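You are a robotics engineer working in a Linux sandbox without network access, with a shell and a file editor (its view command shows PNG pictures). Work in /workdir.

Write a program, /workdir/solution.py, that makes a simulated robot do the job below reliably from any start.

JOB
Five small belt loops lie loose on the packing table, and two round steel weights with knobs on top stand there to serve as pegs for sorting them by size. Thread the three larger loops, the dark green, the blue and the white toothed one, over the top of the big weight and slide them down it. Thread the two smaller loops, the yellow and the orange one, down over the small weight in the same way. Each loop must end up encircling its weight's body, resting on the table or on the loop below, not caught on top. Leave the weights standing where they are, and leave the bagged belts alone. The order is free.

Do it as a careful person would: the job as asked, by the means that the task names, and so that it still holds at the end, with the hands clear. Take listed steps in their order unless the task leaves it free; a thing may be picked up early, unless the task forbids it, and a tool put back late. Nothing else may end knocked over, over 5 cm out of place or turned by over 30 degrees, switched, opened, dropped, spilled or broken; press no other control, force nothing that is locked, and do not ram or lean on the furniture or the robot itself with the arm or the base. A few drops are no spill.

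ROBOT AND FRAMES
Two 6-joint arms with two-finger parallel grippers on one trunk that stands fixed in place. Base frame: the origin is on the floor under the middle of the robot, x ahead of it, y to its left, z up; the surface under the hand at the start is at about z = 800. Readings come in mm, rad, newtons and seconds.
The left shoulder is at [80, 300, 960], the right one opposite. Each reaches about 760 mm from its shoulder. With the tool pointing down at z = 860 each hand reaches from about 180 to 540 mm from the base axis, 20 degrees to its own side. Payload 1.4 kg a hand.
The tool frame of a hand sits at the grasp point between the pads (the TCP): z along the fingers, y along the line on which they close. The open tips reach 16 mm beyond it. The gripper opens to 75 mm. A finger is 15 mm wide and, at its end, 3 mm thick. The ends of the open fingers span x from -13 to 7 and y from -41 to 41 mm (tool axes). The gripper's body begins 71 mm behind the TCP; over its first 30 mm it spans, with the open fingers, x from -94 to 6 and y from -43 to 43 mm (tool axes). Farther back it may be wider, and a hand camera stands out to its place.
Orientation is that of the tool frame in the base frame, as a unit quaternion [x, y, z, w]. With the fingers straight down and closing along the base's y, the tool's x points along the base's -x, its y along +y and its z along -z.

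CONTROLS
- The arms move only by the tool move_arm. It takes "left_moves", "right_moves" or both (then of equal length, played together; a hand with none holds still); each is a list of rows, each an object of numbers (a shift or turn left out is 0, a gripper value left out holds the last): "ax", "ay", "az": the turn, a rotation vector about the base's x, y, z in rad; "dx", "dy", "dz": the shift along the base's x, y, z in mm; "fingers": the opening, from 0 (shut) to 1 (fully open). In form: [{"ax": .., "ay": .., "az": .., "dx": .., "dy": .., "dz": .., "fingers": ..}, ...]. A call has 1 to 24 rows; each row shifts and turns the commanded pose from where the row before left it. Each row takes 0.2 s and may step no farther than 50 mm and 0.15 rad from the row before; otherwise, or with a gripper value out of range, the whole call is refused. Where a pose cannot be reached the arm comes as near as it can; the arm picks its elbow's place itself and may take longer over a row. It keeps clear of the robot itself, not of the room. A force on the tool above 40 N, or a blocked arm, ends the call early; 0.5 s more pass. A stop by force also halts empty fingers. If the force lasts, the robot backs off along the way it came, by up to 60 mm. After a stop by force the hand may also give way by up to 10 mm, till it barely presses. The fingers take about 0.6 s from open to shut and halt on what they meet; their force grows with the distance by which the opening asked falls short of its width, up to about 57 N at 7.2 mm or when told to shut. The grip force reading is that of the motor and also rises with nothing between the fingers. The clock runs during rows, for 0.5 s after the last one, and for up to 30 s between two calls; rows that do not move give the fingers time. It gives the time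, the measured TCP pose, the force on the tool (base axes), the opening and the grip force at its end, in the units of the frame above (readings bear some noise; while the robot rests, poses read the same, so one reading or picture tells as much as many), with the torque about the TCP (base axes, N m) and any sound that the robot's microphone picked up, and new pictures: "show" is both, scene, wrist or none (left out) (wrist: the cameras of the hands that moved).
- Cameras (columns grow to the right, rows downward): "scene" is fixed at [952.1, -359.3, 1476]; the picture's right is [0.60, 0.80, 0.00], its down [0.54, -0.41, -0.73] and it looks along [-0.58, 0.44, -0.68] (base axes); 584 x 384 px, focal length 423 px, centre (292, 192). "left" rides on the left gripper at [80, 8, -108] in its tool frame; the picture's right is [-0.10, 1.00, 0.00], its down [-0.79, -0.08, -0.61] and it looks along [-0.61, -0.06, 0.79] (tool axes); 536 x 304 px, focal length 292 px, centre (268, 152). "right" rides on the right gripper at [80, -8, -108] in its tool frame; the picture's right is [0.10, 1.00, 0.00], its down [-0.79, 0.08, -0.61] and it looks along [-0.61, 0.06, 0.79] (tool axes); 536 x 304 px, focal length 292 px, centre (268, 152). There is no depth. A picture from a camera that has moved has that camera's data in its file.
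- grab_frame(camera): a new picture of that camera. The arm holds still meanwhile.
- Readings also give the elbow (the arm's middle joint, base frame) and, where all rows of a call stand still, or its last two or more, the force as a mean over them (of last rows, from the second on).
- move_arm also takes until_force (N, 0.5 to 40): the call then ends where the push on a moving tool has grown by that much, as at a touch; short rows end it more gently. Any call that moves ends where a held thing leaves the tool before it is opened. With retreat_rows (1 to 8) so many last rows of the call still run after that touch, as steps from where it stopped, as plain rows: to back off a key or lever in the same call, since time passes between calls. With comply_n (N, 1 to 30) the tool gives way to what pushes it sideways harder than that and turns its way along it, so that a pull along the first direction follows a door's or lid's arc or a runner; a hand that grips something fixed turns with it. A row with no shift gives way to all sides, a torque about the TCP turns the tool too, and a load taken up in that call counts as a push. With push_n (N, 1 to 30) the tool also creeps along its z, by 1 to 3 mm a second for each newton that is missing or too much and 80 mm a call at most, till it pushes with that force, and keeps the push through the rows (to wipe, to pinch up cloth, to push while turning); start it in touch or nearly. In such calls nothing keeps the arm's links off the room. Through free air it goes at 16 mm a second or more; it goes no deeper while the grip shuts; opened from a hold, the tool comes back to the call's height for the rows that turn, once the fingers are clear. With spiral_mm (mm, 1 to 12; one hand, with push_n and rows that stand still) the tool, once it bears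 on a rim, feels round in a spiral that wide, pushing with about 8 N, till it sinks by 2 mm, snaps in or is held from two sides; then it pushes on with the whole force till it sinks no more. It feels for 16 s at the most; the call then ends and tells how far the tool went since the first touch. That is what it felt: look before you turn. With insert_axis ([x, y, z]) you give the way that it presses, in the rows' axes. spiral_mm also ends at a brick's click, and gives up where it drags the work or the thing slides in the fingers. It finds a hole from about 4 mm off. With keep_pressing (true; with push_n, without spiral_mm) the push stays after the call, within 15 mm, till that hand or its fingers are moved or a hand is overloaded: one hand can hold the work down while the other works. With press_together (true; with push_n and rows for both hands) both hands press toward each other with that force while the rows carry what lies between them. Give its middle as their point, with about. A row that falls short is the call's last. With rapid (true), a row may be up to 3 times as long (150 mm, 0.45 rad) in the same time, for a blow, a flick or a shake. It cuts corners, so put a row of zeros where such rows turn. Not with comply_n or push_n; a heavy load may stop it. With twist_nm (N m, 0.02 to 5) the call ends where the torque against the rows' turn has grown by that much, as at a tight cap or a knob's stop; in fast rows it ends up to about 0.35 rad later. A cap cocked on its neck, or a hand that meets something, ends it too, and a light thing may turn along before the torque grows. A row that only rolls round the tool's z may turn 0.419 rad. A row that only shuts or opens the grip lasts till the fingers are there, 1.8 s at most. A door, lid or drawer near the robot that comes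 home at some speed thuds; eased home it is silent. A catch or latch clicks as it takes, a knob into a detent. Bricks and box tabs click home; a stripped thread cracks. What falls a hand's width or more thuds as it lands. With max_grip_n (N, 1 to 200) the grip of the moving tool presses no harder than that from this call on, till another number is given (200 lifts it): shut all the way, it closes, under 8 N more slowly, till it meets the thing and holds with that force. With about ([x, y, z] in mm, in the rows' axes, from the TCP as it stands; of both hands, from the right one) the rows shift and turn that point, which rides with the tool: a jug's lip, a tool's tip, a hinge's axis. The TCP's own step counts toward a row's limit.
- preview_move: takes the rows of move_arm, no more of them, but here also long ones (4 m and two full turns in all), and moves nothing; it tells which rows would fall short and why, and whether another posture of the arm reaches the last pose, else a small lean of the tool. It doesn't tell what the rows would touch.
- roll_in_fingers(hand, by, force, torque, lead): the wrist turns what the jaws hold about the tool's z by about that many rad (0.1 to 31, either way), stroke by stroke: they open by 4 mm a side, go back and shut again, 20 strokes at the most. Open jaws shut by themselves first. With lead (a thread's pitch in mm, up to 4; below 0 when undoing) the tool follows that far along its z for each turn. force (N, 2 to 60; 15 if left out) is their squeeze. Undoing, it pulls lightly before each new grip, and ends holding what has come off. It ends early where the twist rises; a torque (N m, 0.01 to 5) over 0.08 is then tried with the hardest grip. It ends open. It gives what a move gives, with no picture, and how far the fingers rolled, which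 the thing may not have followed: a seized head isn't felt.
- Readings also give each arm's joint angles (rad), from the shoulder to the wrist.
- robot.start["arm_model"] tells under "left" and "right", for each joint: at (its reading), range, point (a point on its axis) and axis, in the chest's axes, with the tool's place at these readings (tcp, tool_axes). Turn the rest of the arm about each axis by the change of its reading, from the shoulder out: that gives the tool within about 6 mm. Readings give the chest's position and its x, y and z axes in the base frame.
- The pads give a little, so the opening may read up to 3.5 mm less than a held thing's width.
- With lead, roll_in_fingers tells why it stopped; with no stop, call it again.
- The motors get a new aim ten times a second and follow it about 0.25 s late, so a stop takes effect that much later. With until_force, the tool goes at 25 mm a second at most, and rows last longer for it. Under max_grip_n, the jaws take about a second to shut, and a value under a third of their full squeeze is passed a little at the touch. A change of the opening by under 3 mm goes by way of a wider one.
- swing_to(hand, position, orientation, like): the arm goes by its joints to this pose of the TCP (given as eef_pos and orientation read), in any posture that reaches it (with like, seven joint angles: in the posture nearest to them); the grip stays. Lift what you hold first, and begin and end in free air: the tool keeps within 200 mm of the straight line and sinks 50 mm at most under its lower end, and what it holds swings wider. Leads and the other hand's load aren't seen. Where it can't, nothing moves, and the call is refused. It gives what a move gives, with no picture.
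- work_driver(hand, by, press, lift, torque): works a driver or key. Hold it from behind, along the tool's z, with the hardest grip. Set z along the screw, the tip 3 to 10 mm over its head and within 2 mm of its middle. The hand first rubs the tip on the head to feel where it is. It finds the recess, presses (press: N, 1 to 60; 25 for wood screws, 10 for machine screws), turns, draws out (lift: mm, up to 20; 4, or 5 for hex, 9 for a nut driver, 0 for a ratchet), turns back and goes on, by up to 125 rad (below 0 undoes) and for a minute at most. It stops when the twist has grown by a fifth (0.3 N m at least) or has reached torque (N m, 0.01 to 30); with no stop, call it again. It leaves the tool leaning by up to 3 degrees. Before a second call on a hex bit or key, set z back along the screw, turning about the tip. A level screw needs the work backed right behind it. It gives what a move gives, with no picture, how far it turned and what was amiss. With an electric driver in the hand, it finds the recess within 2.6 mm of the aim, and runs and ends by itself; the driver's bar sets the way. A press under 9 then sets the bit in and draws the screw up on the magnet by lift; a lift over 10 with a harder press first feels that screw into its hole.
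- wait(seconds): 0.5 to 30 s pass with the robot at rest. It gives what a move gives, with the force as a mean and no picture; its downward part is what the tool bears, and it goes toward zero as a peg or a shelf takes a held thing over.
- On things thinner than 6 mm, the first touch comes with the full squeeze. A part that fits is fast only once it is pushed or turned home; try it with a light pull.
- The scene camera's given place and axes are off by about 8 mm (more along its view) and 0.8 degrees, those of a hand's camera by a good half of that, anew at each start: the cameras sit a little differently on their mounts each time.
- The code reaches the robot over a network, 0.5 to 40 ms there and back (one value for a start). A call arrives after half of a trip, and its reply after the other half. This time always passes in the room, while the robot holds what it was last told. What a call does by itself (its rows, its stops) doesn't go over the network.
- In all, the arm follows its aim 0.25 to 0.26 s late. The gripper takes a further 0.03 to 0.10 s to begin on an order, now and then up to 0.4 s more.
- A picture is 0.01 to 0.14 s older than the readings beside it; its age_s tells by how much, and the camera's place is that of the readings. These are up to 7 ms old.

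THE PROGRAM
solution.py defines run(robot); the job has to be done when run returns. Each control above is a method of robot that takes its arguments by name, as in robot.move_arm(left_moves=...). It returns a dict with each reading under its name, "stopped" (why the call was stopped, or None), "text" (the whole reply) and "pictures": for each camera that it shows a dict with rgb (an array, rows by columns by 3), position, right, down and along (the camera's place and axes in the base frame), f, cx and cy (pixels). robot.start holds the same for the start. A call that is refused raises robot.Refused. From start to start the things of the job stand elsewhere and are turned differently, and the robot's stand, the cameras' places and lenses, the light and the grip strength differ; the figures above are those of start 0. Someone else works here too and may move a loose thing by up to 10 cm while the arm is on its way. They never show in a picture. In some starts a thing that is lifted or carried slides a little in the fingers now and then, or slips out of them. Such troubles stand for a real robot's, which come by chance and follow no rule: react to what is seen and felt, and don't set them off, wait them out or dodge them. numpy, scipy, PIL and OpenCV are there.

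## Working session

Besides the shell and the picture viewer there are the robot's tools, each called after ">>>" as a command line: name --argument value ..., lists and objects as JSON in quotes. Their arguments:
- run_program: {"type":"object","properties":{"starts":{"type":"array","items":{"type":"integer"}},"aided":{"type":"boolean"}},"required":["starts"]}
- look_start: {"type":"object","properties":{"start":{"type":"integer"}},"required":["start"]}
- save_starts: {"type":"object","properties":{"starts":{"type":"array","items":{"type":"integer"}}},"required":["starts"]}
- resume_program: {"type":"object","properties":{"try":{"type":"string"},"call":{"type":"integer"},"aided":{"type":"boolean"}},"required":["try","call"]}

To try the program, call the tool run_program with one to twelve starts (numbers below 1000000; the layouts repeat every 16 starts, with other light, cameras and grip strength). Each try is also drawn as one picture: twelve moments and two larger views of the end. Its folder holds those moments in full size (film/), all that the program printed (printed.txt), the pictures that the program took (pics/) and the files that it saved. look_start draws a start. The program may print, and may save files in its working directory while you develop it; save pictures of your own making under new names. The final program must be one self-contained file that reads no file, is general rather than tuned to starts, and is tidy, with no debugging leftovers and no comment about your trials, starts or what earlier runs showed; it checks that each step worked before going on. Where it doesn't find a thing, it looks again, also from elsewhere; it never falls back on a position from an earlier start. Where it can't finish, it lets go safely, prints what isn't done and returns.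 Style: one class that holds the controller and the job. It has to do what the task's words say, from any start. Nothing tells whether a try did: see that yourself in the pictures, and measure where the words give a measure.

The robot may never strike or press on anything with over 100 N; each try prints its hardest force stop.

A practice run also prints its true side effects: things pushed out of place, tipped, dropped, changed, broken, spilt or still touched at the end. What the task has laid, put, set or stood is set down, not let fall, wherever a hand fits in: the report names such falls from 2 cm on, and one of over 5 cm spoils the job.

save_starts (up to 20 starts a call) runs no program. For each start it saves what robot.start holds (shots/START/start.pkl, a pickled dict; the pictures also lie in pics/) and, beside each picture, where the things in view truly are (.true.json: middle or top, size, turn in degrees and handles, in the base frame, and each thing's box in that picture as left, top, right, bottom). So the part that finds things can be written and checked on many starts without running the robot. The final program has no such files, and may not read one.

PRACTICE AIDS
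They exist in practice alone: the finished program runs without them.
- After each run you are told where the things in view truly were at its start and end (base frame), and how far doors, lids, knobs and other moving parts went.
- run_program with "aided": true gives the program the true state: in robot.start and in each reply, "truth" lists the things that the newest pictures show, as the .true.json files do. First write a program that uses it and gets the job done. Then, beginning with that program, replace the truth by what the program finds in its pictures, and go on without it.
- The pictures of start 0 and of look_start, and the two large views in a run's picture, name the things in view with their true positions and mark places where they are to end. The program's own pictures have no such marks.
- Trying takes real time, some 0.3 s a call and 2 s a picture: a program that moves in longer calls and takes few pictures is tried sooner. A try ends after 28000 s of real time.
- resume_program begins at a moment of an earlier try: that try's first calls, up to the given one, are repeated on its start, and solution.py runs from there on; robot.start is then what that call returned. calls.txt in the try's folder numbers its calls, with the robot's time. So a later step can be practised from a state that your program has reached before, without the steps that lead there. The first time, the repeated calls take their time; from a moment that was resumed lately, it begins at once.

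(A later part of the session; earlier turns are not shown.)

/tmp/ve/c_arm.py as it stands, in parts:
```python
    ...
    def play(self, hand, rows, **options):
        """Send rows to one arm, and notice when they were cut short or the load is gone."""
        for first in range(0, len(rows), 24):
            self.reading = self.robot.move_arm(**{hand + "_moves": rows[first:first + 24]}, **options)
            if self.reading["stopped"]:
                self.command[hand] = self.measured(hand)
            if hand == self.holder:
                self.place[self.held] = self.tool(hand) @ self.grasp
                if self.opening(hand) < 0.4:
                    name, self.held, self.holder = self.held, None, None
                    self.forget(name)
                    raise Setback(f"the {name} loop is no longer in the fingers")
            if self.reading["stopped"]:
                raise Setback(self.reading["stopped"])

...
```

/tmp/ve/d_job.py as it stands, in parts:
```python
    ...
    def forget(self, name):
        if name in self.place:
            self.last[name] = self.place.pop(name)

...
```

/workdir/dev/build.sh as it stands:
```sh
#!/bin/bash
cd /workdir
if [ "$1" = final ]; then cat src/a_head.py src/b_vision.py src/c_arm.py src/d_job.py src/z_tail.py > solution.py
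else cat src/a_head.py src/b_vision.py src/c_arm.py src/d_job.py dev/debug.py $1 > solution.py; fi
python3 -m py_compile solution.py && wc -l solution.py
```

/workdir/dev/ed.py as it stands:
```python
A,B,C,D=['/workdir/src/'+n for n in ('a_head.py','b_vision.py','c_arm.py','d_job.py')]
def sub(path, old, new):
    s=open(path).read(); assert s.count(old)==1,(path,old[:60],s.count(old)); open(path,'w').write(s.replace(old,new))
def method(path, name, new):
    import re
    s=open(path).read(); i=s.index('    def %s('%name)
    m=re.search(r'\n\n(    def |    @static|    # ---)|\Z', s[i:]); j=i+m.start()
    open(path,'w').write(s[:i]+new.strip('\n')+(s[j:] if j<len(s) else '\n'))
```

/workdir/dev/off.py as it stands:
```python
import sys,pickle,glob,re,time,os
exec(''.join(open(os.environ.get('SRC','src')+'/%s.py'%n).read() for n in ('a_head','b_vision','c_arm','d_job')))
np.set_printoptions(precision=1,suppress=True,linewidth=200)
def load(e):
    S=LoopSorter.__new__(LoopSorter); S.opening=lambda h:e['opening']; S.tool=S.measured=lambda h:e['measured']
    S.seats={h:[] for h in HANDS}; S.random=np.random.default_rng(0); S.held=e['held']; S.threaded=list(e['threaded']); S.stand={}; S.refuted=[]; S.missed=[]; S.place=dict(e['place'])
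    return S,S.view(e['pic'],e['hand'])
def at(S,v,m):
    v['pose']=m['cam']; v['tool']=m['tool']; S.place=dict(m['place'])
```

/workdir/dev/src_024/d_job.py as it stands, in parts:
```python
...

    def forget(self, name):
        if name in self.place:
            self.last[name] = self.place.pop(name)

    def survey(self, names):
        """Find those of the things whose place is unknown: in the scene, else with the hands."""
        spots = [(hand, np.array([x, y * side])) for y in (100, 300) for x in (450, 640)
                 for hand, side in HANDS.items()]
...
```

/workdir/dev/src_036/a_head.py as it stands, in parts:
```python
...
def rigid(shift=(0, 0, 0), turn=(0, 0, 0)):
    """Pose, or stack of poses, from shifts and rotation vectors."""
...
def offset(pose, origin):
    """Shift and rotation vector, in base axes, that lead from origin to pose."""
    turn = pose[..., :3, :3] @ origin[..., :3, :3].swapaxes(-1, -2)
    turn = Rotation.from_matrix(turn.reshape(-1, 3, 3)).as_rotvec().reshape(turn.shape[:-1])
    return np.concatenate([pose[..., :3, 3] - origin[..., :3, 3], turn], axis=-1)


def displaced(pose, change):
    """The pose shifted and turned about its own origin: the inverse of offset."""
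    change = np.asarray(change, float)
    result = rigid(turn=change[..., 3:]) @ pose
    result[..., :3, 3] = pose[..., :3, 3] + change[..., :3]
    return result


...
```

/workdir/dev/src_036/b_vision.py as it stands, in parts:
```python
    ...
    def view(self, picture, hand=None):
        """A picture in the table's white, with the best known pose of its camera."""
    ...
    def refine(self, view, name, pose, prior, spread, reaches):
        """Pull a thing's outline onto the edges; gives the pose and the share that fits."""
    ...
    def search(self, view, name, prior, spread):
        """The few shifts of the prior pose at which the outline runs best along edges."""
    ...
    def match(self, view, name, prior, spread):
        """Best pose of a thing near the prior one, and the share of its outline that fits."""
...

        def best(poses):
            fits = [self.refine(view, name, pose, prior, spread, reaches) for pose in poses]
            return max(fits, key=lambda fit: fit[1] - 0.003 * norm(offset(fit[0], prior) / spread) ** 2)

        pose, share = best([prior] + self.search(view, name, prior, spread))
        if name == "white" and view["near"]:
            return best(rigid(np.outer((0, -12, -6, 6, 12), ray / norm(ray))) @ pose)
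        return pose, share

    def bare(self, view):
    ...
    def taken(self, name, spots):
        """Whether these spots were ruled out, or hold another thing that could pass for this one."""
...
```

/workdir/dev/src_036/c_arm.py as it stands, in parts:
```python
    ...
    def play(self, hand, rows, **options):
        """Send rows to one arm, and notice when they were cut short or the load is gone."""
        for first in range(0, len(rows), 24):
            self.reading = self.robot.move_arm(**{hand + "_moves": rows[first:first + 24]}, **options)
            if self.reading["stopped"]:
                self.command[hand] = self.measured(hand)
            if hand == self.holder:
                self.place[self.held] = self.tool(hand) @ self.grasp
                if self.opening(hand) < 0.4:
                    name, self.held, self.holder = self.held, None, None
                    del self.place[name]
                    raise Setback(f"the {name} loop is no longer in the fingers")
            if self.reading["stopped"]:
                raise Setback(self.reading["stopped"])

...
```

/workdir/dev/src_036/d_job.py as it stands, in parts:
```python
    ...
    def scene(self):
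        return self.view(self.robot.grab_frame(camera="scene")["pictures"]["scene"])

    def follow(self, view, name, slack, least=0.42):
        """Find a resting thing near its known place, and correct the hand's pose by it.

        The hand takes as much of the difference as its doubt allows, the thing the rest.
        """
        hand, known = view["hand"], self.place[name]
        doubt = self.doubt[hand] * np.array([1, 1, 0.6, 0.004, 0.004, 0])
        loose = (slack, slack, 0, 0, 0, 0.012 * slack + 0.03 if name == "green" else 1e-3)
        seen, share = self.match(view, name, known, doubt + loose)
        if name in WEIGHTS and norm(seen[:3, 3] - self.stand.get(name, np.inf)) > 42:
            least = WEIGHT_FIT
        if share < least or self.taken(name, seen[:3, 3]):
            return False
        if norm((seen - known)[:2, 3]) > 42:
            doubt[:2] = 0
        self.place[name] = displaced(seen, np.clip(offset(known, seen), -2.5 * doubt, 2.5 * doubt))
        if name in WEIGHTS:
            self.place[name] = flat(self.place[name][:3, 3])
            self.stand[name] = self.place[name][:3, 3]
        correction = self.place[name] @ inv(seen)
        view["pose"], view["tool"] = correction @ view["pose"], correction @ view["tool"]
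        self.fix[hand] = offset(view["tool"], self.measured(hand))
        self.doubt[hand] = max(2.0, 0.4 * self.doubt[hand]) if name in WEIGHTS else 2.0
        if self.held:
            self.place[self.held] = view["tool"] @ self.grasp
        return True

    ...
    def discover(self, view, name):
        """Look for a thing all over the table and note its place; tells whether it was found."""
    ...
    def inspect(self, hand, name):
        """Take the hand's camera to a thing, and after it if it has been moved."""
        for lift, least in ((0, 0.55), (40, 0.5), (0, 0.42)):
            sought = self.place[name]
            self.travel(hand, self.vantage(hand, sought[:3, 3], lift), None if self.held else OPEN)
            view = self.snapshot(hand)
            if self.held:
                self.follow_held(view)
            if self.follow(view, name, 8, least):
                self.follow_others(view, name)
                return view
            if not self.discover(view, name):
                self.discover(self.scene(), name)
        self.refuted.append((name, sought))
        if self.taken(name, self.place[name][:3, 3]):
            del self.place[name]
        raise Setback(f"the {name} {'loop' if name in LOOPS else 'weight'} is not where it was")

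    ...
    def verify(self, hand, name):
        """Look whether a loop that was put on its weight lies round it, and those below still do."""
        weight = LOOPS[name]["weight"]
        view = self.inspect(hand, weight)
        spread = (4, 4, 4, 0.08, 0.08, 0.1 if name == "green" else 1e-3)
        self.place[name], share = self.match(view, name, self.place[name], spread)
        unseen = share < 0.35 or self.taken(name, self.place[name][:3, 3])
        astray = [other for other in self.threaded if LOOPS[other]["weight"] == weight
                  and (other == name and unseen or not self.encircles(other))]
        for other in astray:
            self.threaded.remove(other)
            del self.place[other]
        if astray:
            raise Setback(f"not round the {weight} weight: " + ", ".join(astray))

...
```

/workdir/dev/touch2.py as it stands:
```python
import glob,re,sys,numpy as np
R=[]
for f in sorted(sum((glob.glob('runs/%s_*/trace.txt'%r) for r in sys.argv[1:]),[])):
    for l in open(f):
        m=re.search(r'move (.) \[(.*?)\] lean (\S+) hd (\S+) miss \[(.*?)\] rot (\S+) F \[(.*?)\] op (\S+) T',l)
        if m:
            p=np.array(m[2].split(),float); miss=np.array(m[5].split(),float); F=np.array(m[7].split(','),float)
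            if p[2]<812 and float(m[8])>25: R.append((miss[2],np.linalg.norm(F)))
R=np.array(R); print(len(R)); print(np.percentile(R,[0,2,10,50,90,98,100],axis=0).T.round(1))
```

View /workdir/view/s.png

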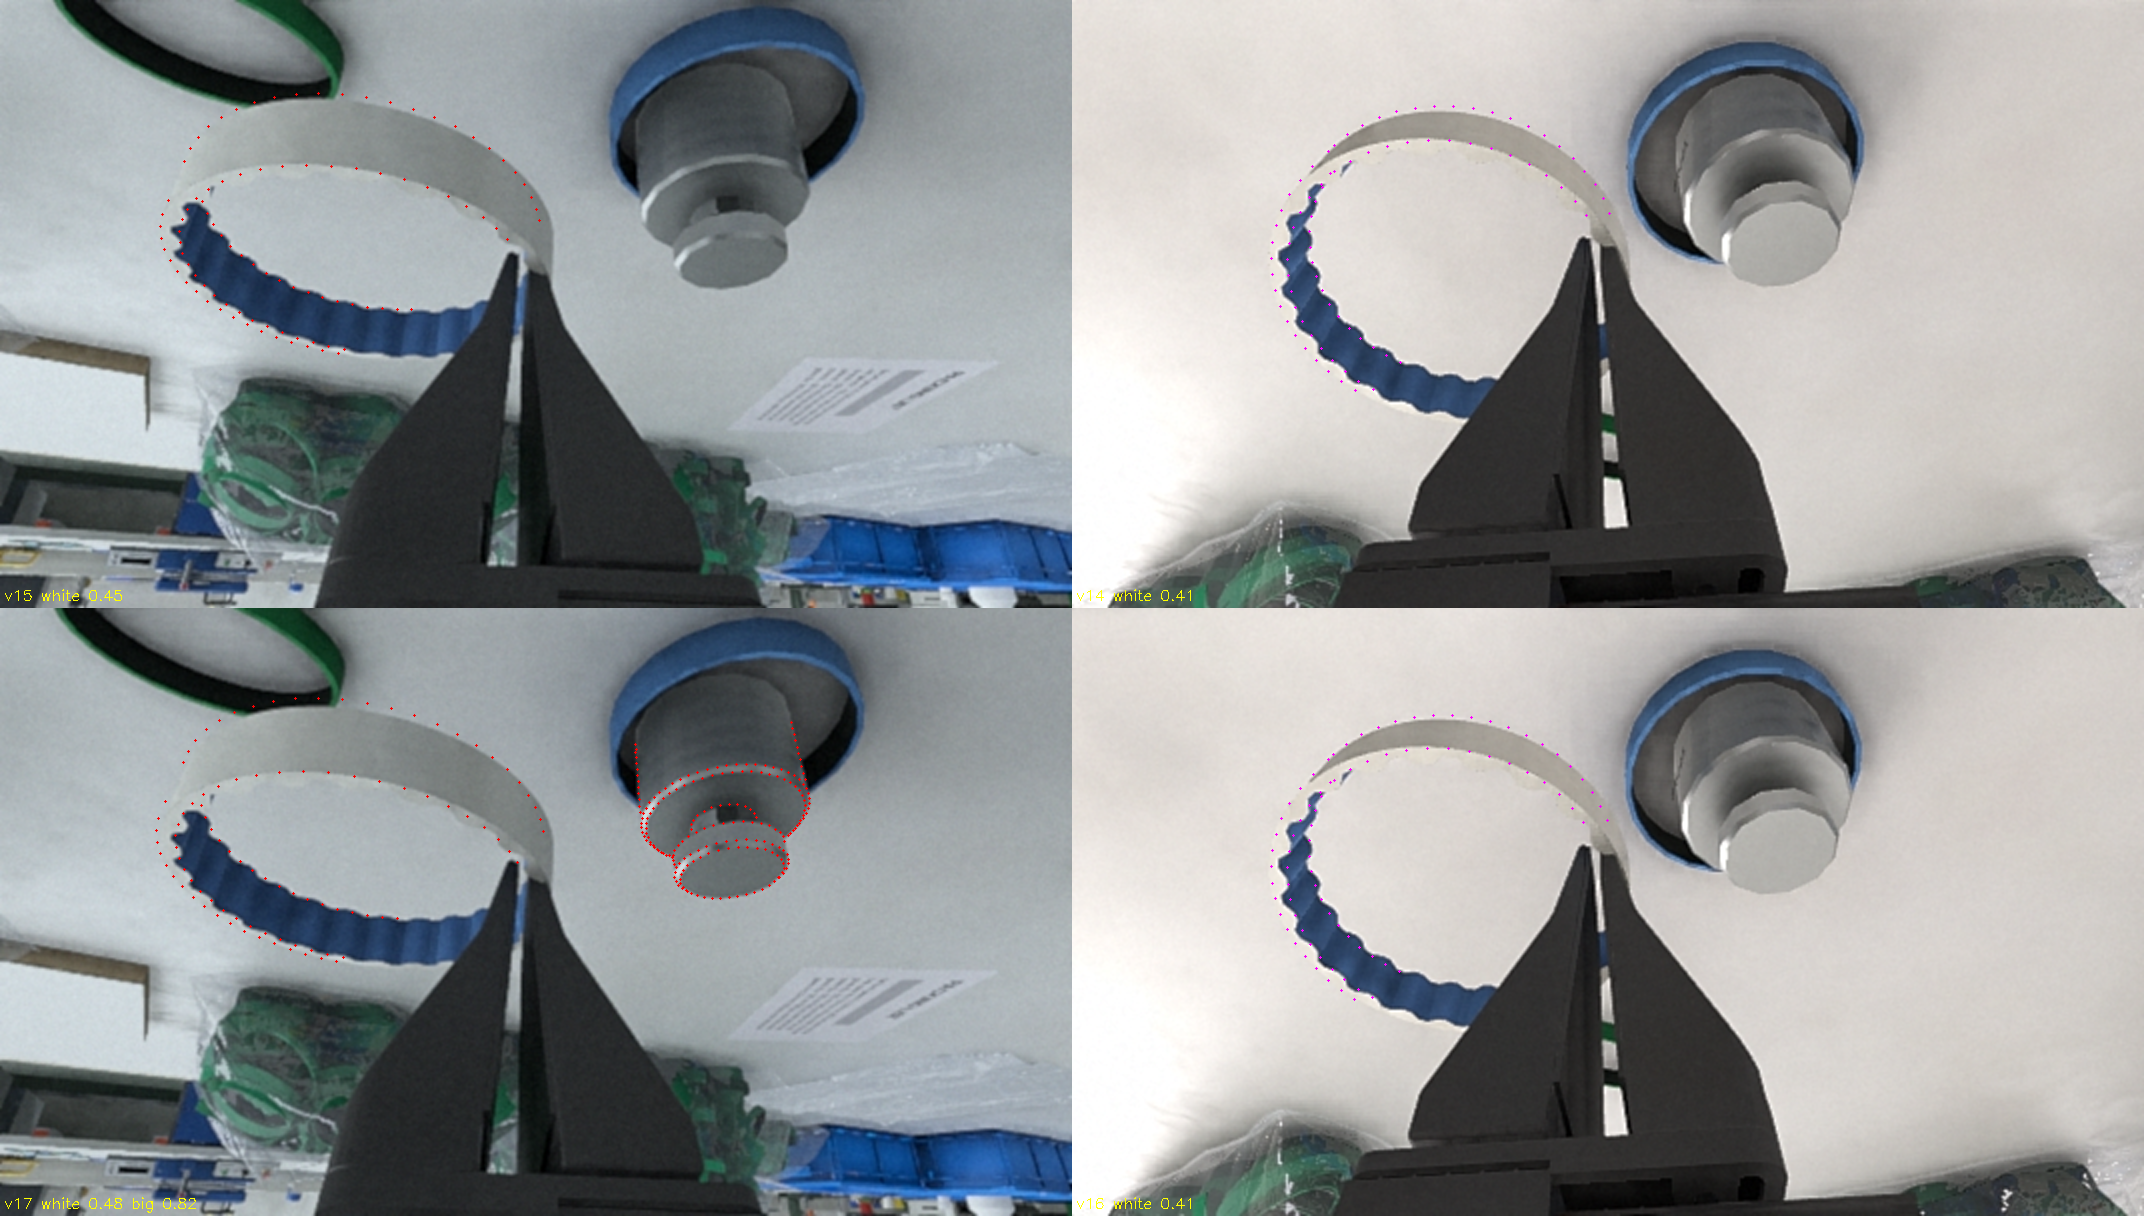

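```bash
cd /workdir && cat > dev/t_w.py <<'E'
exec(open('dev/off.py').read())
for run,ns in (('036_start131',(15,17)),('036_start139',(14,16))):
  V=pickle.load(open('runs/%s/views.pkl'%run,'rb'))
  for n in ns:
    e=V[n-1]; S,v=load(e); m=e['matches'][0]; at(S,v,m); prior=m['prior']; sp=m['spread']
    rng=np.random.default_rng(1); F=[]
    for k in range(120):
        p=displaced(prior,rng.standard_normal(6)*sp*1.2)
        q,s=S.refine(v,'white',p,prior,sp,(12,8,5,3,2,1.5) if k%2 else (5,3,3,2,1.5)); F.append((s,k%2,offset(q,prior)))
    F.sort(key=lambda f:-f[0]); print(run,n,'was',round(m['share'],2),offset(m['pose'],prior)[:3], 'ray',(prior-v['pose'])[:3,3])
    for s,k,o in F[:6]+F[20:100:20]: print('   %.2f'%s,k,o[:3],np.degrees(o[3:]))
E
python3 dev/t_w.py
```

```text
036_start131 15 was 0.43 [ 7.   2.2 -1.3] ray [124.9  25.5 -86.6]
   0.53 0 [4.5 3.  1.1] [-0.  -0.6 -0. ]
   0.53 1 [4.3 2.9 1.2] [-0.  -0.5 -0. ]
   0.53 0 [4.3 3.  1.2] [-0.  -0.6 -0. ]
   0.52 1 [4.7 3.  0.9] [-0.2 -0.7 -0. ]
   0.52 1 [4.4 3.  1.2] [-0.1 -0.6 -0. ]
   0.52 0 [4.2 2.9 1.3] [ 0.1 -0.5 -0. ]
   0.43 1 [ 7.9  2.2 -1.7] [-0.1 -2.7 -0. ]
   0.35 1 [-2.2 -1.2 -1.8] [  0.9 -10.4  -0. ]
   0.27 0 [ 1.3 -5.7  0.9] [ 6.8 -2.3  0. ]
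   0.20 0 [ 8.2 10.6 -2.9] [ 8.6  0.3 -0. ]
036_start131 17 was 0.48 [ 6.8  1.8 -1.2] ray [124.7  25.5 -86.8]
   0.56 0 [3.8 2.9 1.6] [ 0.1 -0.3 -0. ]
   0.56 1 [3.8 2.9 1.6] [ 0.2 -0.3 -0. ]
   0.56 0 [3.9 3.  1.5] [ 0.1 -0.3 -0. ]
   0.54 1 [4.  3.  1.4] [ 0.1 -0.4 -0. ]
   0.54 0 [4.1 3.1 1.3] [ 0.1 -0.5  0. ]
   0.53 1 [4.8 3.1 0.7] [-0.4 -0.9 -0. ]
   0.44 1 [ 7.8  2.5 -1.8] [-0.4 -3.  -0. ]
   0.34 1 [ 9.5  6.9 -1.5] [-3.1 -1.1 -0. ]
   0.27 1 [-2.3  1.9 -2. ] [ -1.  -10.5   0.1]
   0.19 1 [ 3.2  0.7 -8.2] [ 0.2 10.6 -0. ]
036_start139 14 was 0.39 [ 7.2 -4.6 -2.8] ray [  56.   -88.9 -123.9]
   0.55 1 [ 7.1 -3.5  0.4] [-0.7  0.6  0. ]
   0.52 1 [ 7.3 -3.9 -0.3] [-1.   0.5  0. ]
   0.42 1 [ 7.4 -4.5 -1.2] [-1.7  0.8  0.1]
   0.40 0 [ 6.5 -2.1 -0.3] [-4.   1.6 -0. ]
   0.40 1 [ 6.5 -2.1 -0.3] [-4.   1.5  0. ]
   0.39 1 [ 7.4 -4.9 -2.3] [-3.8 -0.1  0. ]
   0.37 1 [2.9 2.8 2. ] [-7.1 -2.5  0. ]
   0.36 0 [2.5 3.  2.2] [-6.7 -1.9  0.1]
   0.26 1 [4.6 4.1 4.4] [-5.2 -0.2  0. ]
   0.22 0 [ 3.5 -2.4 -0.2] [-1.9 -6.  -0. ]
036_start139 16 was 0.38 [ 7.4 -6.  -3.7] ray [  55.8  -88.6 -124.2]
   0.55 1 [ 7.2 -3.8  0.4] [-0.9  0.7 -0. ]
   0.44 1 [ 7.2 -3.6  0.7] [-0.1  0.2  0. ]
   0.42 1 [ 7.5 -5.  -1.4] [-2.1  0.7  0.1]
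   0.40 0 [ 7.2 -3.8 -0.3] [ 0.2  1.3 -0. ]
   0.39 0 [ 6.2 -1.4  1. ] [-3.7  2.1  0. ]
   0.39 0 [ 6.3 -1.5  0.7] [-3.7  1.9  0. ]
   0.37 1 [ 7.4 -6.  -3.7] [-5.7 -1.5 -0. ]
   0.34 1 [2.7 3.6 3.7] [-6.2 -2.9  0. ]
   0.26 1 [4.4 5.8 6. ] [-7.5  3.5  0. ]
   0.20 0 [ 3.8 -3.8 -0.7] [-1.1 -5.5 -0. ]
```

```bash
cd /workdir && nproc && cat > dev/t_w2.py <<'E'
exec(open('dev/off.py').read())
from multiprocessing import Pool
WIDE,NARROW=(12,8,5,3,2,1.5),(5,3,3,2,1.5)
def variants(S,v,prior,sp):
    name='white'; ray=prior[:3,3]-v['pose'][:3,3]; u=ray/norm(ray)
    key=lambda fit: fit[1]-0.003*norm(offset(fit[0],prior)/sp)**2
    def best(poses,s=sp,r=WIDE): return max([S.refine(v,name,p,prior,s,r) for p in poses],key=key)
    out={}
    st=[prior]+S.search(v,name,prior,sp)
    p,_=best(st); base=best(rigid(np.outer((0,-12,-6,6,12),u))@p); out['base']=base
    stiff=sp*[1,1,1,.2,.2,1]
    p2,_=best(st,stiff); p3=best(rigid(np.outer((0,-12,-6,6,12),u))@p2,stiff); p4=best([p3[0]],sp,(3,2,1.5))
    out['stiff']=p4; out['both']=max([base,p4],key=key)
    lev=prior.copy(); lev[:3,3]=p[:3,3]
    out['level']=max([base,best(rigid(np.outer((0,-6,-3,3,6),u))@lev,sp,NARROW)],key=key)
    out['levelstiff']=max([base,best([best(rigid(np.outer((0,-8,-4,4,8),u))@lev,stiff,NARROW)[0]],sp,(3,2,1.5))],key=key)
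    return out
def job(f):
    R=[]
    for e in pickle.load(open(f,'rb')):
        ms=[m for m in e['matches'] if m['name']=='white']
        if e['hand'] and ms and len(ms)<3 and ms[0]['share']>0.3:
            S,v=load(e); m=ms[0]; at(S,v,m)
            o=variants(S,v,m['prior'],m['spread'])
            R.append((f[5:-10],e['n'],e['held']=='white',{k:(s,offset(p,o['both'][0])) for k,(p,s) in o.items()}))
    return R
if __name__=='__main__':
    fs=sorted(sum((glob.glob('runs/%s_*/views.pkl'%r) for r in sys.argv[1:]),[]))
    R=sum(Pool(4).map(job,fs),[]); pickle.dump(R,open('/tmp/w2.pkl','wb'))
    for held in (True,False):
        r=[x for x in R if x[2]==held]; print('held',held,len(r))
        for k in r[0][3]:
            s=np.array([x[3][k][0] for x in r]); print('  ',k.ljust(10),np.percentile(100*s,[0,2,5,10,25,50]),'under .48:',(s<.48).sum())
E
time OMP_NUM_THREADS=1 python3 dev/t_w2.py 028 030 035 036
```

```text
2
held True 188
   base       [37.6 45.7 49.7 54.  60.3 64.4] under .48: 7
   stiff      [45.5 49.6 53.1 55.2 60.2 64.1] under .48: 2
   both       [46.5 50.2 53.1 55.8 60.4 64.5] under .48: 2
   level      [47.  50.3 53.5 55.8 60.7 64.6] under .48: 1
   levelstiff [46.5 49.8 52.9 55.6 60.4 64.5] under .48: 2
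held False 185
   base       [44.6 52.9 54.7 57.2 61.  66.5] under .48: 1
   stiff      [26.6 50.  53.4 56.4 59.6 66.2] under .48: 3
   both       [44.6 53.  54.7 57.3 61.  66.6] under .48: 1
   level      [45.9 53.  54.8 57.4 61.1 66.6] under .48: 1
   levelstiff [44.6 52.9 54.7 57.3 61.  66.6] under .48: 1
real	3m55.770s
user	7m23.552s
sys	0m3.314s
```

```bash
cd /workdir && python3 - <<'E'
exec(open('dev/ed.py').read())
sub(B,'''        def best(poses):
            fits = [self.refine(view, name, pose, prior, spread, reaches) for pose in poses]
            return max(fits, key=lambda fit: fit[1] - 0.003 * norm(offset(fit[0], prior) / spread) ** 2)

        pose, share = best([prior] + self.search(view, name, prior, spread))
        if name == "white" and view["near"]:
            return best(rigid(np.outer((0, -12, -6, 6, 12), ray / norm(ray))) @ pose)
        return pose, share
''','''        def fits(poses, reaches):
            return [self.refine(view, name, pose, prior, spread, reaches) for pose in poses]

        def best(fits):
            return max(fits, key=lambda fit: fit[1] - 0.003 * norm(offset(fit[0], prior) / spread) ** 2)

        pose, share = best(fits([prior] + self.search(view, name, prior, spread), reaches))
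        if name == "white" and view["near"]:    # its faint edges call for more starts, nearer and farther
            steps = np.outer((0, -3, 3, -6, 6), ray / norm(ray))
            unturned = rigid(steps + (pose - prior)[:3, 3]) @ prior
            return best(fits(rigid(2 * steps) @ pose, reaches) + fits(unturned, (5, 3, 3, 2, 1.5)))
        return pose, share
''')
sub(D,'''                self.discover(self.scene(), name)
        self.refuted''','''                self.discover(self.scene(), name)
            self.doubt[hand] = max(self.doubt[hand], 10.0)
        self.refuted''')
E
cat > dev/t_d.py <<'E'
exec(open('dev/off.py').read())
V=pickle.load(open('runs/036_start134/views.pkl','rb'))
for n in (18,20,21,23):
    e=V[n-1]; S,v=load(e); m=[m for m in e['matches'] if m['name']=='big'][0]; at(S,v,m)
    for d in (3,7,11,16):
        sp=d*np.array([1,1,.6,.004,.004,0])+(8,8,0,0,0,1e-3)
        p,s=S.match(v,'big',m['prior'],sp); o=offset(p,m['prior']); print(n,d,round(s,2),o[:3],np.degrees(o[3:]))
E
python3 dev/t_d.py
```

```text
18 3 0.4 [21.7 14.4  1.9] [ 0.2 -0.1  0. ]
18 7 0.4 [21.4 14.4  2.4] [ 0.7 -0.4  0. ]
18 11 0.54 [ 5.4 10.8  8.7] [ 5.9  2.2 -0. ]
18 16 0.45 [13.1 11.5  4.8] [ 3.6  2.5 -0. ]
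20 3 0.43 [ 8.4 -3.6  1.1] [ 0.6  0.4 -0. ]
20 7 0.71 [ 4.7 -4.3  2.6] [ 6.7  4.  -0. ]
20 11 0.75 [ 2.2 -4.7  3.7] [ 7.4  5.  -0. ]
20 16 0.78 [-0.7 -6.1  4.7] [ 7.4  5.8 -0. ]
21 3 0.42 [19.1 -1.4  0. ] [0.5 0.5 0. ]
21 7 0.42 [18.2 -1.5  0.7] [ 1.   0.5 -0. ]
21 11 0.56 [ 1.8 -3.9  8. ] [5.7 2.8 0. ]
21 16 0.55 [ 3.5 -1.9  7.2] [4.7 3.9 0. ]
23 3 0.39 [ 5.7  7.6 -1.7] [0.2 0.8 0. ]
23 7 0.5 [-13.9  -4.3   9.2] [ 4.4  2.1 -0. ]
23 11 0.52 [-12.5  -1.2   8.7] [5.2 2.2 0. ]
23 16 0.49 [-13.   -2.1   8.2] [ 5.3  4.1 -0. ]
```

```bash
cd /workdir && cat > dev/cling.py <<'E'
import glob,re,sys,numpy as np
S=[]
for f in sorted(sum((glob.glob('runs/%s_*/trace.txt'%r) for r in sys.argv[1:]),[])):
    L=open(f).read().split('\n')
    for i,l in enumerate(L):
        m=re.search(r'grip ([\d.]+) -> ([\d.]+)',l)
        if m and 0<float(m[1])<20:
            out=[]
            for k in L[i+1:i+20]:
                if ' move ' in k and not k.endswith('T'): break
                mm=re.search(r'match v(\d+) (\w+) ([\d.]+) \[(.*?)\]',k)
                if mm: out.append((mm[1],mm[2],float(mm[3]),float(mm[4].split()[2])))
            S.append(out[0])
            if len(out)>1 or out[0][2]<.45 or out[0][3]>-7: print(f[5:-10],out)
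for n in ('blue','white','orange','yellow','green'):
    a=np.array([s[2:] for s in S if s[1]==n]); print(n,len(a),np.percentile(a,[0,10,50,90,100],axis=0).T.round(2).tolist())
E
python3 dev/cling.py 035 036; python3 dev/touch2.py 035 036
```

```text
035_start119 [('13', 'blue', 0.07, -7.9)]
035_start120 [('13', 'blue', 0.4, -16.6)]
035_start131 [('34', 'orange', 0.38, -8.8)]
035_start132 [('46', 'green', 0.77, -3.0), ('47', 'green', 0.76, -8.2)]
035_start133 [('11', 'blue', 0.05, -0.9)]
035_start134 [('40', 'orange', 0.0, 0.0)]
035_start134 [('48', 'yellow', 0.04, -4.5)]
035_start135 [('53', 'green', 0.7, -6.8)]
035_start136 [('30', 'orange', 0.39, -6.7)]
035_start138 [('12', 'white', 0.21, -4.6)]
035_start48 [('12', 'blue', 0.05, -2.3)]
036_start137 [('10', 'blue', 0.04, -0.5)]
036_start139 [('10', 'blue', 0.04, -1.1)]
036_start139 [('18', 'white', 0.6, -5.4)]
036_start139 [('45', 'yellow', 0.77, -6.1)]
036_start140 [('11', 'blue', 0.23, -10.0)]
036_start142 [('10', 'blue', 0.03, -0.8)]
036_start143 [('21', 'blue', 0.1, -3.2)]
036_start144 [('11', 'blue', 0.04, -1.3)]
036_start146 [('10', 'blue', 0.09, -5.7)]
blue 25 [[0.03, 0.04, 0.51, 0.7, 0.75], [-22.2, -20.58, -13.8, -0.98, -0.5]]
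white 25 [[0.21, 0.51, 0.57, 0.66, 0.71], [-16.9, -14.7, -11.4, -8.3, -4.6]]
orange 24 [[0.0, 0.41, 0.54, 0.72, 0.76], [-23.0, -19.62, -14.45, -7.61, 0.0]]
yellow 24 [[0.04, 0.61, 0.72, 0.76, 0.82], [-22.4, -14.2, -11.6, -7.66, -4.5]]
green 27 [[0.57, 0.6, 0.65, 0.74, 0.86], [-16.1, -11.5, -9.3, -7.4, -3.0]]
127
[[-12.2  -9.6  -7.8  -7.   -6.3  -5.   -2. ]
 [  2.8   3.9   4.8   7.   10.4  13.9  17.6]]
```

```bash
cd /workdir && python3 - <<'E'
exec(open('dev/ed.py').read())
sub(D,'''        if self.taken(name, self.place[name][:3, 3]):
            del self.place[name]
''','''        if self.taken(name, self.place[name][:3, 3]):
            self.forget(name)
''')
sub(D,'''        for other in astray:
            self.threaded.remove(other)
            del self.place[other]
''','''        for other in astray:
            self.forget(other)
''')
sub(D,'''    def follow(self, view, name, slack, least=0.42):
''','''    def forget(self, name):
        del self.place[name]
        if name in self.threaded:
            self.threaded.remove(name)

    def follow(self, view, name, slack, least=0.42):
''')
sub(C,'''                    del self.place[name]
''','''                    self.forget(name)
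''')
E
awk 'length>110' src/*.py; dev/build.sh && cp -r src dev/src_037
```

```text
1153 solution.py
```

>>> run_program --starts '[131,139,143,147,148,149,150,151,152,153,154,155]' --aided true

```text
start 131: the program ran to its end; ended at 261 s after 170 calls; force stops 0; side effects: none; picture: runs/037_start131/film.png
truly, at the start (base frame, mm): 60 mm flat belt middle [376.0, 67.0, 806.0], turned 85.0 degrees; check weight middle [487.0, 179.0, 819.0], turned -52.0 degrees; 54 mm flat belt middle [354.0, 241.0, 804.0], turned -20.0 degrees; 90 mm timing belt middle [408.0, -72.0, 808.0], turned -27.0 degrees; check weight middle [544.0, -75.0, 833.0], turned 95.0 degrees; 90 mm flat belt middle [432.0, -201.0, 808.0], turned -35.0 degrees; green belt middle [594.0, -248.0, 806.0], turned -85.0 degrees; packing list middle [740.0, 280.0, 800.0], its own corners [[686.0, 163.0, 800.0], [868.0, 268.0, 801.0], [794.0, 397.0, 800.0], [612.0, 292.0, 800.0]], 100% lying open; bag of belts middle [701.0, -562.0, 890.0], turned 93.0 degrees
truly, at the end (base frame, mm): 60 mm flat belt middle [487.0, 180.0, 814.0], turned 111.0 degrees; check weight middle [486.0, 174.0, 819.0], turned -53.0 degrees; 54 mm flat belt middle [485.0, 177.0, 804.0], turned -17.0 degrees; 90 mm timing belt middle [540.0, -74.0, 824.0], turned -23.0 degrees; check weight middle [545.0, -75.0, 833.0], turned 95.0 degrees; 90 mm flat belt middle [538.0, -75.0, 808.0], turned -12.0 degrees; green belt middle [548.0, -78.0, 850.0], turned -52.0 degrees
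Setback: the orange loop caught on the small weight.
Done: the blue loop lies round the body of the big weight.
Done: the white loop lies round the body of the big weight.
Done: the orange loop lies round the body of the small weight.
Done: the yellow loop lies round the body of the small weight.
Not done in full: the green loop lies round the neck of the big weight, on its shoulder. Its hole is narrower than the body.

start 139: the program ran to its end; ended at 241 s after 147 calls; force stops 0; side effects: none; picture: runs/037_start139/film.png
truly, at the start (base frame, mm): 60 mm flat belt middle [334.0, 149.0, 806.0], turned -54.0 degrees; check weight middle [470.0, 253.0, 819.0], turned 36.0 degrees; 54 mm flat belt middle [390.0, 338.0, 804.0], turned -66.0 degrees; 90 mm timing belt middle [343.0, -37.0, 808.0], turned -168.0 degrees; check weight middle [467.0, 68.0, 833.0], turned -40.0 degrees; 90 mm flat belt middle [384.0, -155.0, 808.0], turned 118.0 degrees; green belt middle [614.0, -95.0, 806.0], turned -160.0 degrees; packing list middle [740.0, 330.0, 800.0], its own corners [[686.0, 213.0, 800.0], [868.0, 318.0, 801.0], [794.0, 447.0, 800.0], [612.0, 342.0, 800.0]], 100% lying open; bag of belts middle [701.0, -512.0, 890.0], turned 93.0 degrees
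truly, at the end (base frame, mm): 60 mm flat belt middle [468.0, 241.0, 814.0], turned -39.0 degrees; check weight middle [470.0, 248.0, 819.0], turned 36.0 degrees; 54 mm flat belt middle [469.0, 251.0, 804.0], turned -60.0 degrees; 90 mm timing belt middle [465.0, 74.0, 825.0], turned -102.0 degrees; check weight middle [467.0, 69.0, 833.0], turned -40.0 degrees; 90 mm flat belt middle [464.0, 62.0, 808.0], turned 122.0 degrees; green belt middle [466.0, 69.0, 850.0], turned 171.0 degrees
Done: the blue loop lies round the body of the big weight.
Done: the white loop lies round the body of the big weight.
Done: the orange loop lies round the body of the small weight.
Done: the yellow loop lies round the body of the small weight.
Not done in full: the green loop lies round the neck of the big weight, on its shoulder. Its hole is narrower than the body.

start 143: the program ran to its end; ended at 264 s after 163 calls; force stops 0; side effects: none; picture: runs/037_start143/film.png
truly, at the start (base frame, mm): 60 mm flat belt middle [388.0, 111.0, 806.0], turned -130.0 degrees; check weight middle [490.0, 223.0, 819.0], turned 2.0 degrees; 54 mm flat belt middle [415.0, 240.0, 804.0], turned 99.0 degrees; 90 mm timing belt middle [444.0, 7.0, 808.0], turned -166.0 degrees; check weight middle [574.0, 38.0, 833.0], turned 135.0 degrees; 90 mm flat belt middle [439.0, -139.0, 808.0], turned 169.0 degrees; green belt middle [702.0, -144.0, 806.0], turned 62.0 degrees; packing list middle [790.0, 330.0, 800.0], its own corners [[736.0, 213.0, 800.0], [918.0, 318.0, 801.0], [844.0, 447.0, 800.0], [662.0, 342.0, 800.0]], 100% lying open; bag of belts middle [751.0, -512.0, 890.0], turned 93.0 degrees
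truly, at the end (base frame, mm): 60 mm flat belt middle [492.0, 237.0, 814.0], turned -110.0 degrees; check weight middle [490.0, 230.0, 819.0], turned 4.0 degrees; 54 mm flat belt middle [490.0, 226.0, 804.0], turned 108.0 degrees; 90 mm timing belt middle [567.0, 37.0, 824.0], turned -171.0 degrees; check weight middle [574.0, 38.0, 833.0], turned 135.0 degrees; 90 mm flat belt middle [572.0, 31.0, 808.0], turned 166.0 degrees; green belt middle [576.0, 40.0, 850.0], turned 84.0 degrees
Setback: the green loop caught on the big weight.
Done: the blue loop lies round the body of the big weight.
Done: the white loop lies round the body of the big weight.
Done: the orange loop lies round the body of the small weight.
Done: the yellow loop lies round the body of the small weight.
Not done in full: the green loop lies round the neck of the big weight, on its shoulder. Its hole is narrower than the body.

start 147: the program ran to its end; ended at 243 s after 152 calls; force stops 0; side effects: none; picture: runs/037_start147/film.png
truly, at the start (base frame, mm): 60 mm flat belt middle [376.0, 67.0, 806.0], turned 85.0 degrees; check weight middle [487.0, 179.0, 819.0], turned -52.0 degrees; 54 mm flat belt middle [354.0, 241.0, 804.0], turned -20.0 degrees; 90 mm timing belt middle [408.0, -72.0, 808.0], turned -27.0 degrees; check weight middle [544.0, -75.0, 833.0], turned 95.0 degrees; 90 mm flat belt middle [432.0, -201.0, 808.0], turned -35.0 degrees; green belt middle [594.0, -248.0, 806.0], turned -85.0 degrees; packing list middle [740.0, 280.0, 800.0], its own corners [[686.0, 163.0, 800.0], [868.0, 268.0, 801.0], [794.0, 397.0, 800.0], [612.0, 292.0, 800.0]], 100% lying open; bag of belts middle [701.0, -562.0, 890.0], turned 93.0 degrees
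truly, at the end (base frame, mm): 60 mm flat belt middle [485.0, 176.0, 814.0], turned 103.0 degrees; check weight middle [489.0, 181.0, 819.0], turned -54.0 degrees; 54 mm flat belt middle [491.0, 184.0, 804.0], turned -26.0 degrees; 90 mm timing belt middle [543.0, -81.0, 824.0], turned -52.0 degrees; check weight middle [544.0, -75.0, 833.0], turned 95.0 degrees; 90 mm flat belt middle [544.0, -81.0, 808.0], turned -53.0 degrees; green belt middle [544.0, -75.0, 850.0], turned -51.0 degrees
Done: the blue loop lies round the body of the big weight.
Done: the white loop lies round the body of the big weight.
Done: the orange loop lies round the body of the small weight.
Done: the yellow loop lies round the body of the small weight.
Not done in full: the green loop lies round the neck of the big weight, on its shoulder. Its hole is narrower than the body.

start 148: the program ran to its end; ended at 267 s after 168 calls; force stops 0; side effects: none; picture: runs/037_start148/film.png
truly, at the start (base frame, mm): 60 mm flat belt middle [391.0, 122.0, 806.0], turned -33.0 degrees; check weight middle [575.0, 204.0, 819.0], turned -29.0 degrees; 54 mm flat belt middle [449.0, 365.0, 804.0], turned -152.0 degrees; 90 mm timing belt middle [422.0, 14.0, 808.0], turned -71.0 degrees; check weight middle [553.0, 99.0, 833.0], turned 131.0 degrees; 90 mm flat belt middle [418.0, -128.0, 808.0], turned -91.0 degrees; green belt middle [624.0, -116.0, 806.0], turned -7.0 degrees; packing list middle [790.0, 330.0, 800.0], its own corners [[736.0, 213.0, 800.0], [918.0, 318.0, 801.0], [844.0, 447.0, 800.0], [662.0, 342.0, 800.0]], 100% lying open; bag of belts middle [751.0, -512.0, 890.0], turned 93.0 degrees
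truly, at the end (base frame, mm): 60 mm flat belt middle [577.0, 205.0, 814.0], turned 1.0 degrees; check weight middle [576.0, 199.0, 819.0], turned -29.0 degrees; 54 mm flat belt middle [577.0, 203.0, 804.0], turned -169.0 degrees; 90 mm timing belt middle [550.0, 105.0, 824.0], turned -58.0 degrees; check weight middle [553.0, 99.0, 833.0], turned 130.0 degrees; 90 mm flat belt middle [547.0, 95.0, 808.0], turned -67.0 degrees; green belt middle [552.0, 101.0, 850.0], turned -4.0 degrees
Done: the blue loop lies round the body of the big weight.
Done: the white loop lies round the body of the big weight.
Done: the orange loop lies round the body of the small weight.
Done: the yellow loop lies round the body of the small weight.
Not done in full: the green loop lies round the neck of the big weight, on its shoulder. Its hole is narrower than the body.

start 149: the program ran to its end; ended at 263 s after 169 calls; force stops 0; side effects: none; picture: runs/037_start149/film.png
truly, at the start (base frame, mm): 60 mm flat belt middle [463.0, 91.0, 806.0], turned 177.0 degrees; check weight middle [564.0, 226.0, 819.0], turned -21.0 degrees; 54 mm flat belt middle [498.0, 348.0, 804.0], turned -107.0 degrees; 90 mm timing belt middle [446.0, -28.0, 808.0], turned 41.0 degrees; check weight middle [567.0, 16.0, 833.0], turned -90.0 degrees; 90 mm flat belt middle [470.0, -159.0, 808.0], turned 30.0 degrees; green belt middle [630.0, -181.0, 806.0], turned -83.0 degrees
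truly, at the end (base frame, mm): 60 mm flat belt middle [562.0, 226.0, 814.0], turned -177.0 degrees; check weight middle [566.0, 230.0, 819.0], turned -21.0 degrees; 54 mm flat belt middle [567.0, 226.0, 804.0], turned -136.0 degrees; 90 mm timing belt middle [569.0, 11.0, 824.0], turned 28.0 degrees; check weight middle [567.0, 16.0, 833.0], turned -90.0 degrees; 90 mm flat belt middle [567.0, 10.0, 808.0], turned 18.0 degrees; green belt middle [566.0, 15.0, 850.0], turned -70.0 degrees
Setback: the blue loop is no longer in the fingers.
Done: the blue loop lies round the body of the big weight.
Done: the white loop lies round the body of the big weight.
Done: the orange loop lies round the body of the small weight.
Done: the yellow loop lies round the body of the small weight.
Not done in full: the green loop lies round the neck of the big weight, on its shoulder. Its hole is narrower than the body.

start 150: the program ran to its end; ended at 251 s after 156 calls; force stops 0; side effects: none; picture: runs/037_start150/film.png
truly, at the start (base frame, mm): 60 mm flat belt middle [447.0, 7.0, 806.0], turned -78.0 degrees; check weight middle [631.0, 130.0, 819.0], turned 3.0 degrees; 54 mm flat belt middle [465.0, 171.0, 804.0], turned 45.0 degrees; 90 mm timing belt middle [466.0, -126.0, 808.0], turned 8.0 degrees; check weight middle [609.0, -88.0, 833.0], turned 73.0 degrees; 90 mm flat belt middle [425.0, -241.0, 808.0], turned 71.0 degrees; green belt middle [617.0, -242.0, 806.0], turned 80.0 degrees
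truly, at the end (base frame, mm): 60 mm flat belt middle [632.0, 139.0, 814.0], turned -68.0 degrees; check weight middle [632.0, 133.0, 819.0], turned 2.0 degrees; 54 mm flat belt middle [630.0, 131.0, 804.0], turned 33.0 degrees; 90 mm timing belt middle [603.0, -84.0, 824.0], turned 22.0 degrees; check weight middle [609.0, -88.0, 833.0], turned 73.0 degrees; 90 mm flat belt middle [603.0, -85.0, 808.0], turned 104.0 degrees; green belt middle [608.0, -88.0, 850.0], turned 104.0 degrees
Done: the blue loop lies round the body of the big weight.
Done: the white loop lies round the body of the big weight.
Done: the orange loop lies round the body of the small weight.
Done: the yellow loop lies round the body of the small weight.
Not done in full: the green loop lies round the neck of the big weight, on its shoulder. Its hole is narrower than the body.

start 151: the program ran to its end; ended at 275 s after 164 calls; force stops 0; side effects: none; picture: runs/037_start151/film.png
truly, at the start (base frame, mm): 60 mm flat belt middle [383.0, 90.0, 806.0], turned -113.0 degrees; check weight middle [466.0, 110.0, 819.0], turned 90.0 degrees; 54 mm flat belt middle [377.0, 322.0, 804.0], turned -71.0 degrees; 90 mm timing belt middle [412.0, -68.0, 808.0], turned 127.0 degrees; check weight middle [545.0, -40.0, 833.0], turned 98.0 degrees; 90 mm flat belt middle [432.0, -205.0, 808.0], turned 87.0 degrees; green belt middle [658.0, -166.0, 806.0], turned -148.0 degrees; packing list middle [740.0, 280.0, 800.0], its own corners [[686.0, 163.0, 800.0], [868.0, 268.0, 801.0], [794.0, 397.0, 800.0], [612.0, 292.0, 800.0]], 100% lying open; bag of belts middle [701.0, -562.0, 890.0], turned 93.0 degrees
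truly, at the end (base frame, mm): 60 mm flat belt middle [458.0, 102.0, 814.0], turned -131.0 degrees; check weight middle [463.0, 106.0, 819.0], turned 90.0 degrees; 54 mm flat belt middle [465.0, 108.0, 804.0], turned -65.0 degrees; 90 mm timing belt middle [540.0, -40.0, 824.0], turned 133.0 degrees; check weight middle [546.0, -41.0, 833.0], turned 98.0 degrees; 90 mm flat belt middle [546.0, -47.0, 808.0], turned 82.0 degrees; green belt middle [547.0, -42.0, 850.0], turned -102.0 degrees
Done: the blue loop lies round the body of the big weight.
Done: the white loop lies round the body of the big weight.
Done: the orange loop lies round the body of the small weight.
Done: the yellow loop lies round the body of the small weight.
Not done in full: the green loop lies round the neck of the big weight, on its shoulder. Its hole is narrower than the body.

start 152: the program ran to its end; ended at 238 s after 148 calls; force stops 0; side effects: none; picture: runs/037_start152/film.png
truly, at the start (base frame, mm): 60 mm flat belt middle [355.0, 78.0, 806.0], turned -78.0 degrees; check weight middle [449.0, 201.0, 819.0], turned 158.0 degrees; 54 mm flat belt middle [350.0, 309.0, 804.0], turned 123.0 degrees; 90 mm timing belt middle [326.0, -44.0, 808.0], turned 122.0 degrees; check weight middle [466.0, -48.0, 833.0], turned -63.0 degrees; 90 mm flat belt middle [400.0, -160.0, 808.0], turned 90.0 degrees; green belt middle [541.0, -226.0, 806.0], turned 143.0 degrees; packing list middle [740.0, 330.0, 800.0], its own corners [[686.0, 213.0, 800.0], [868.0, 318.0, 801.0], [794.0, 447.0, 800.0], [612.0, 342.0, 800.0]], 100% lying open; bag of belts middle [701.0, -512.0, 890.0], turned 93.0 degrees
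truly, at the end (base frame, mm): 60 mm flat belt middle [447.0, 201.0, 814.0], turned -68.0 degrees; check weight middle [449.0, 196.0, 819.0], turned 159.0 degrees; 54 mm flat belt middle [450.0, 200.0, 804.0], turned 115.0 degrees; 90 mm timing belt middle [460.0, -48.0, 824.0], turned 157.0 degrees; check weight middle [466.0, -48.0, 833.0], turned -63.0 degrees; 90 mm flat belt middle [459.0, -50.0, 808.0], turned 147.0 degrees; green belt middle [462.0, -49.0, 850.0], turned 176.0 degrees
Done: the blue loop lies round the body of the big weight.
Done: the white loop lies round the body of the big weight.
Done: the orange loop lies round the body of the small weight.
Done: the yellow loop lies round the body of the small weight.
Not done in full: the green loop lies round the neck of the big weight, on its shoulder. Its hole is narrower than the body.

start 153: the program ran to its end; ended at 264 s after 167 calls; force stops 0; side effects: none; picture: runs/037_start153/film.png
truly, at the start (base frame, mm): 60 mm flat belt middle [581.0, 111.0, 806.0], turned -148.0 degrees; check weight middle [605.0, 237.0, 819.0], turned -44.0 degrees; 54 mm flat belt middle [469.0, 342.0, 804.0], turned -47.0 degrees; 90 mm timing belt middle [499.0, 4.0, 808.0], turned 164.0 degrees; check weight middle [606.0, -30.0, 833.0], turned 74.0 degrees; 90 mm flat belt middle [459.0, -124.0, 808.0], turned 170.0 degrees; green belt middle [698.0, -137.0, 806.0], turned -115.0 degrees
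truly, at the end (base frame, mm): 60 mm flat belt middle [603.0, 240.0, 814.0], turned -130.0 degrees; check weight middle [606.0, 242.0, 819.0], turned -44.0 degrees; 54 mm flat belt middle [605.0, 238.0, 804.0], turned -78.0 degrees; 90 mm timing belt middle [605.0, -37.0, 824.0], turned 140.0 degrees; check weight middle [606.0, -30.0, 833.0], turned 74.0 degrees; 90 mm flat belt middle [603.0, -35.0, 808.0], turned 160.0 degrees; green belt middle [607.0, -30.0, 850.0], turned -107.0 degrees
Setback: the fingers did not close on the wall of the yellow loop.
Done: the blue loop lies round the body of the big weight.
Done: the white loop lies round the body of the big weight.
Done: the orange loop lies round the body of the small weight.
Done: the yellow loop lies round the body of the small weight.
Not done in full: the green loop lies round the neck of the big weight, on its shoulder. Its hole is narrower than the body.

start 154: the program ran to its end; ended at 821 s after 305 calls; force stops 0; side effects: check weight was pushed out of place; picture: runs/037_start154/film.png
truly, at the start (base frame, mm): 60 mm flat belt middle [483.0, 44.0, 806.0], turned 32.0 degrees; check weight middle [590.0, 176.0, 819.0], turned -81.0 degrees; 54 mm flat belt middle [417.0, 225.0, 804.0], turned -140.0 degrees; 90 mm timing belt middle [490.0, -70.0, 808.0], turned -83.0 degrees; check weight middle [581.0, -89.0, 833.0], turned 178.0 degrees; 90 mm flat belt middle [501.0, -193.0, 808.0], turned -29.0 degrees; green belt middle [670.0, -154.0, 806.0], turned -6.0 degrees; packing list middle [790.0, 280.0, 800.0], its own corners [[736.0, 163.0, 800.0], [918.0, 268.0, 801.0], [844.0, 397.0, 800.0], [662.0, 292.0, 800.0]], 100% lying open
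truly, at the end (base frame, mm): 60 mm flat belt middle [582.0, 170.0, 814.0], turned 28.0 degrees; check weight middle [589.0, 172.0, 819.0], turned -82.0 degrees; 54 mm flat belt middle [589.0, 176.0, 804.0], turned -134.0 degrees; 90 mm timing belt middle [459.0, -245.0, 824.0], turned -121.0 degrees; check weight middle [455.0, -251.0, 833.0], turned 140.0 degrees; 90 mm flat belt middle [460.0, -245.0, 808.0], turned -67.0 degrees; green belt middle [414.0, -128.0, 806.0], turned -62.0 degrees
Setback: another loop lies against the big weight.
Setback: the green loop is not where it was.
Setback: the green loop is not under the hand.
Setback: the green loop is not under the hand.
Setback: the green loop is not where it was.
Setback: the green loop is not where it was.
Setback: not found: green.
Setback: the green loop is not under the hand.
Setback: the green loop is not under the hand.
Setback: the right hand did not get where it was sent.
Setback: the green loop caught on the big weight.
Setback: the green loop caught on the big weight.
Done: the blue loop lies round the body of the big weight.
Done: the white loop lies round the body of the big weight.
Done: the orange loop lies round the body of the small weight.
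Done: the yellow loop lies round the body of the small weight.
Not done: the green loop is not on the big weight.

start 155: the program ran to its end; ended at 244 s after 149 calls; force stops 0; side effects: none; picture: runs/037_start155/film.png
truly, at the start (base frame, mm): 60 mm flat belt middle [334.0, 149.0, 806.0], turned -54.0 degrees; check weight middle [470.0, 253.0, 819.0], turned 36.0 degrees; 54 mm flat belt middle [390.0, 338.0, 804.0], turned -66.0 degrees; 90 mm timing belt middle [343.0, -37.0, 808.0], turned -168.0 degrees; check weight middle [467.0, 68.0, 833.0], turned -40.0 degrees; 90 mm flat belt middle [384.0, -155.0, 808.0], turned 118.0 degrees; green belt middle [614.0, -95.0, 806.0], turned -160.0 degrees; packing list middle [740.0, 330.0, 800.0], its own corners [[686.0, 213.0, 800.0], [868.0, 318.0, 801.0], [794.0, 447.0, 800.0], [612.0, 342.0, 800.0]], 100% lying open; bag of belts middle [701.0, -512.0, 890.0], turned 93.0 degrees
truly, at the end (base frame, mm): 60 mm flat belt middle [469.0, 253.0, 814.0], turned -33.0 degrees; check weight middle [470.0, 247.0, 819.0], turned 34.0 degrees; 54 mm flat belt middle [469.0, 250.0, 804.0], turned -68.0 degrees; 90 mm timing belt middle [464.0, 73.0, 824.0], turned -97.0 degrees; check weight middle [467.0, 68.0, 833.0], turned -40.0 degrees; 90 mm flat belt middle [467.0, 61.0, 808.0], turned 142.0 degrees; green belt middle [467.0, 68.0, 850.0], turned 169.0 degrees
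Done: the blue loop lies round the body of the big weight.
Done: the white loop lies round the body of the big weight.
Done: the orange loop lies round the body of the small weight.
Done: the yellow loop lies round the body of the small weight.
Not done in full: the green loop lies round the neck of the big weight, on its shoulder. Its hole is narrower than the body.
```

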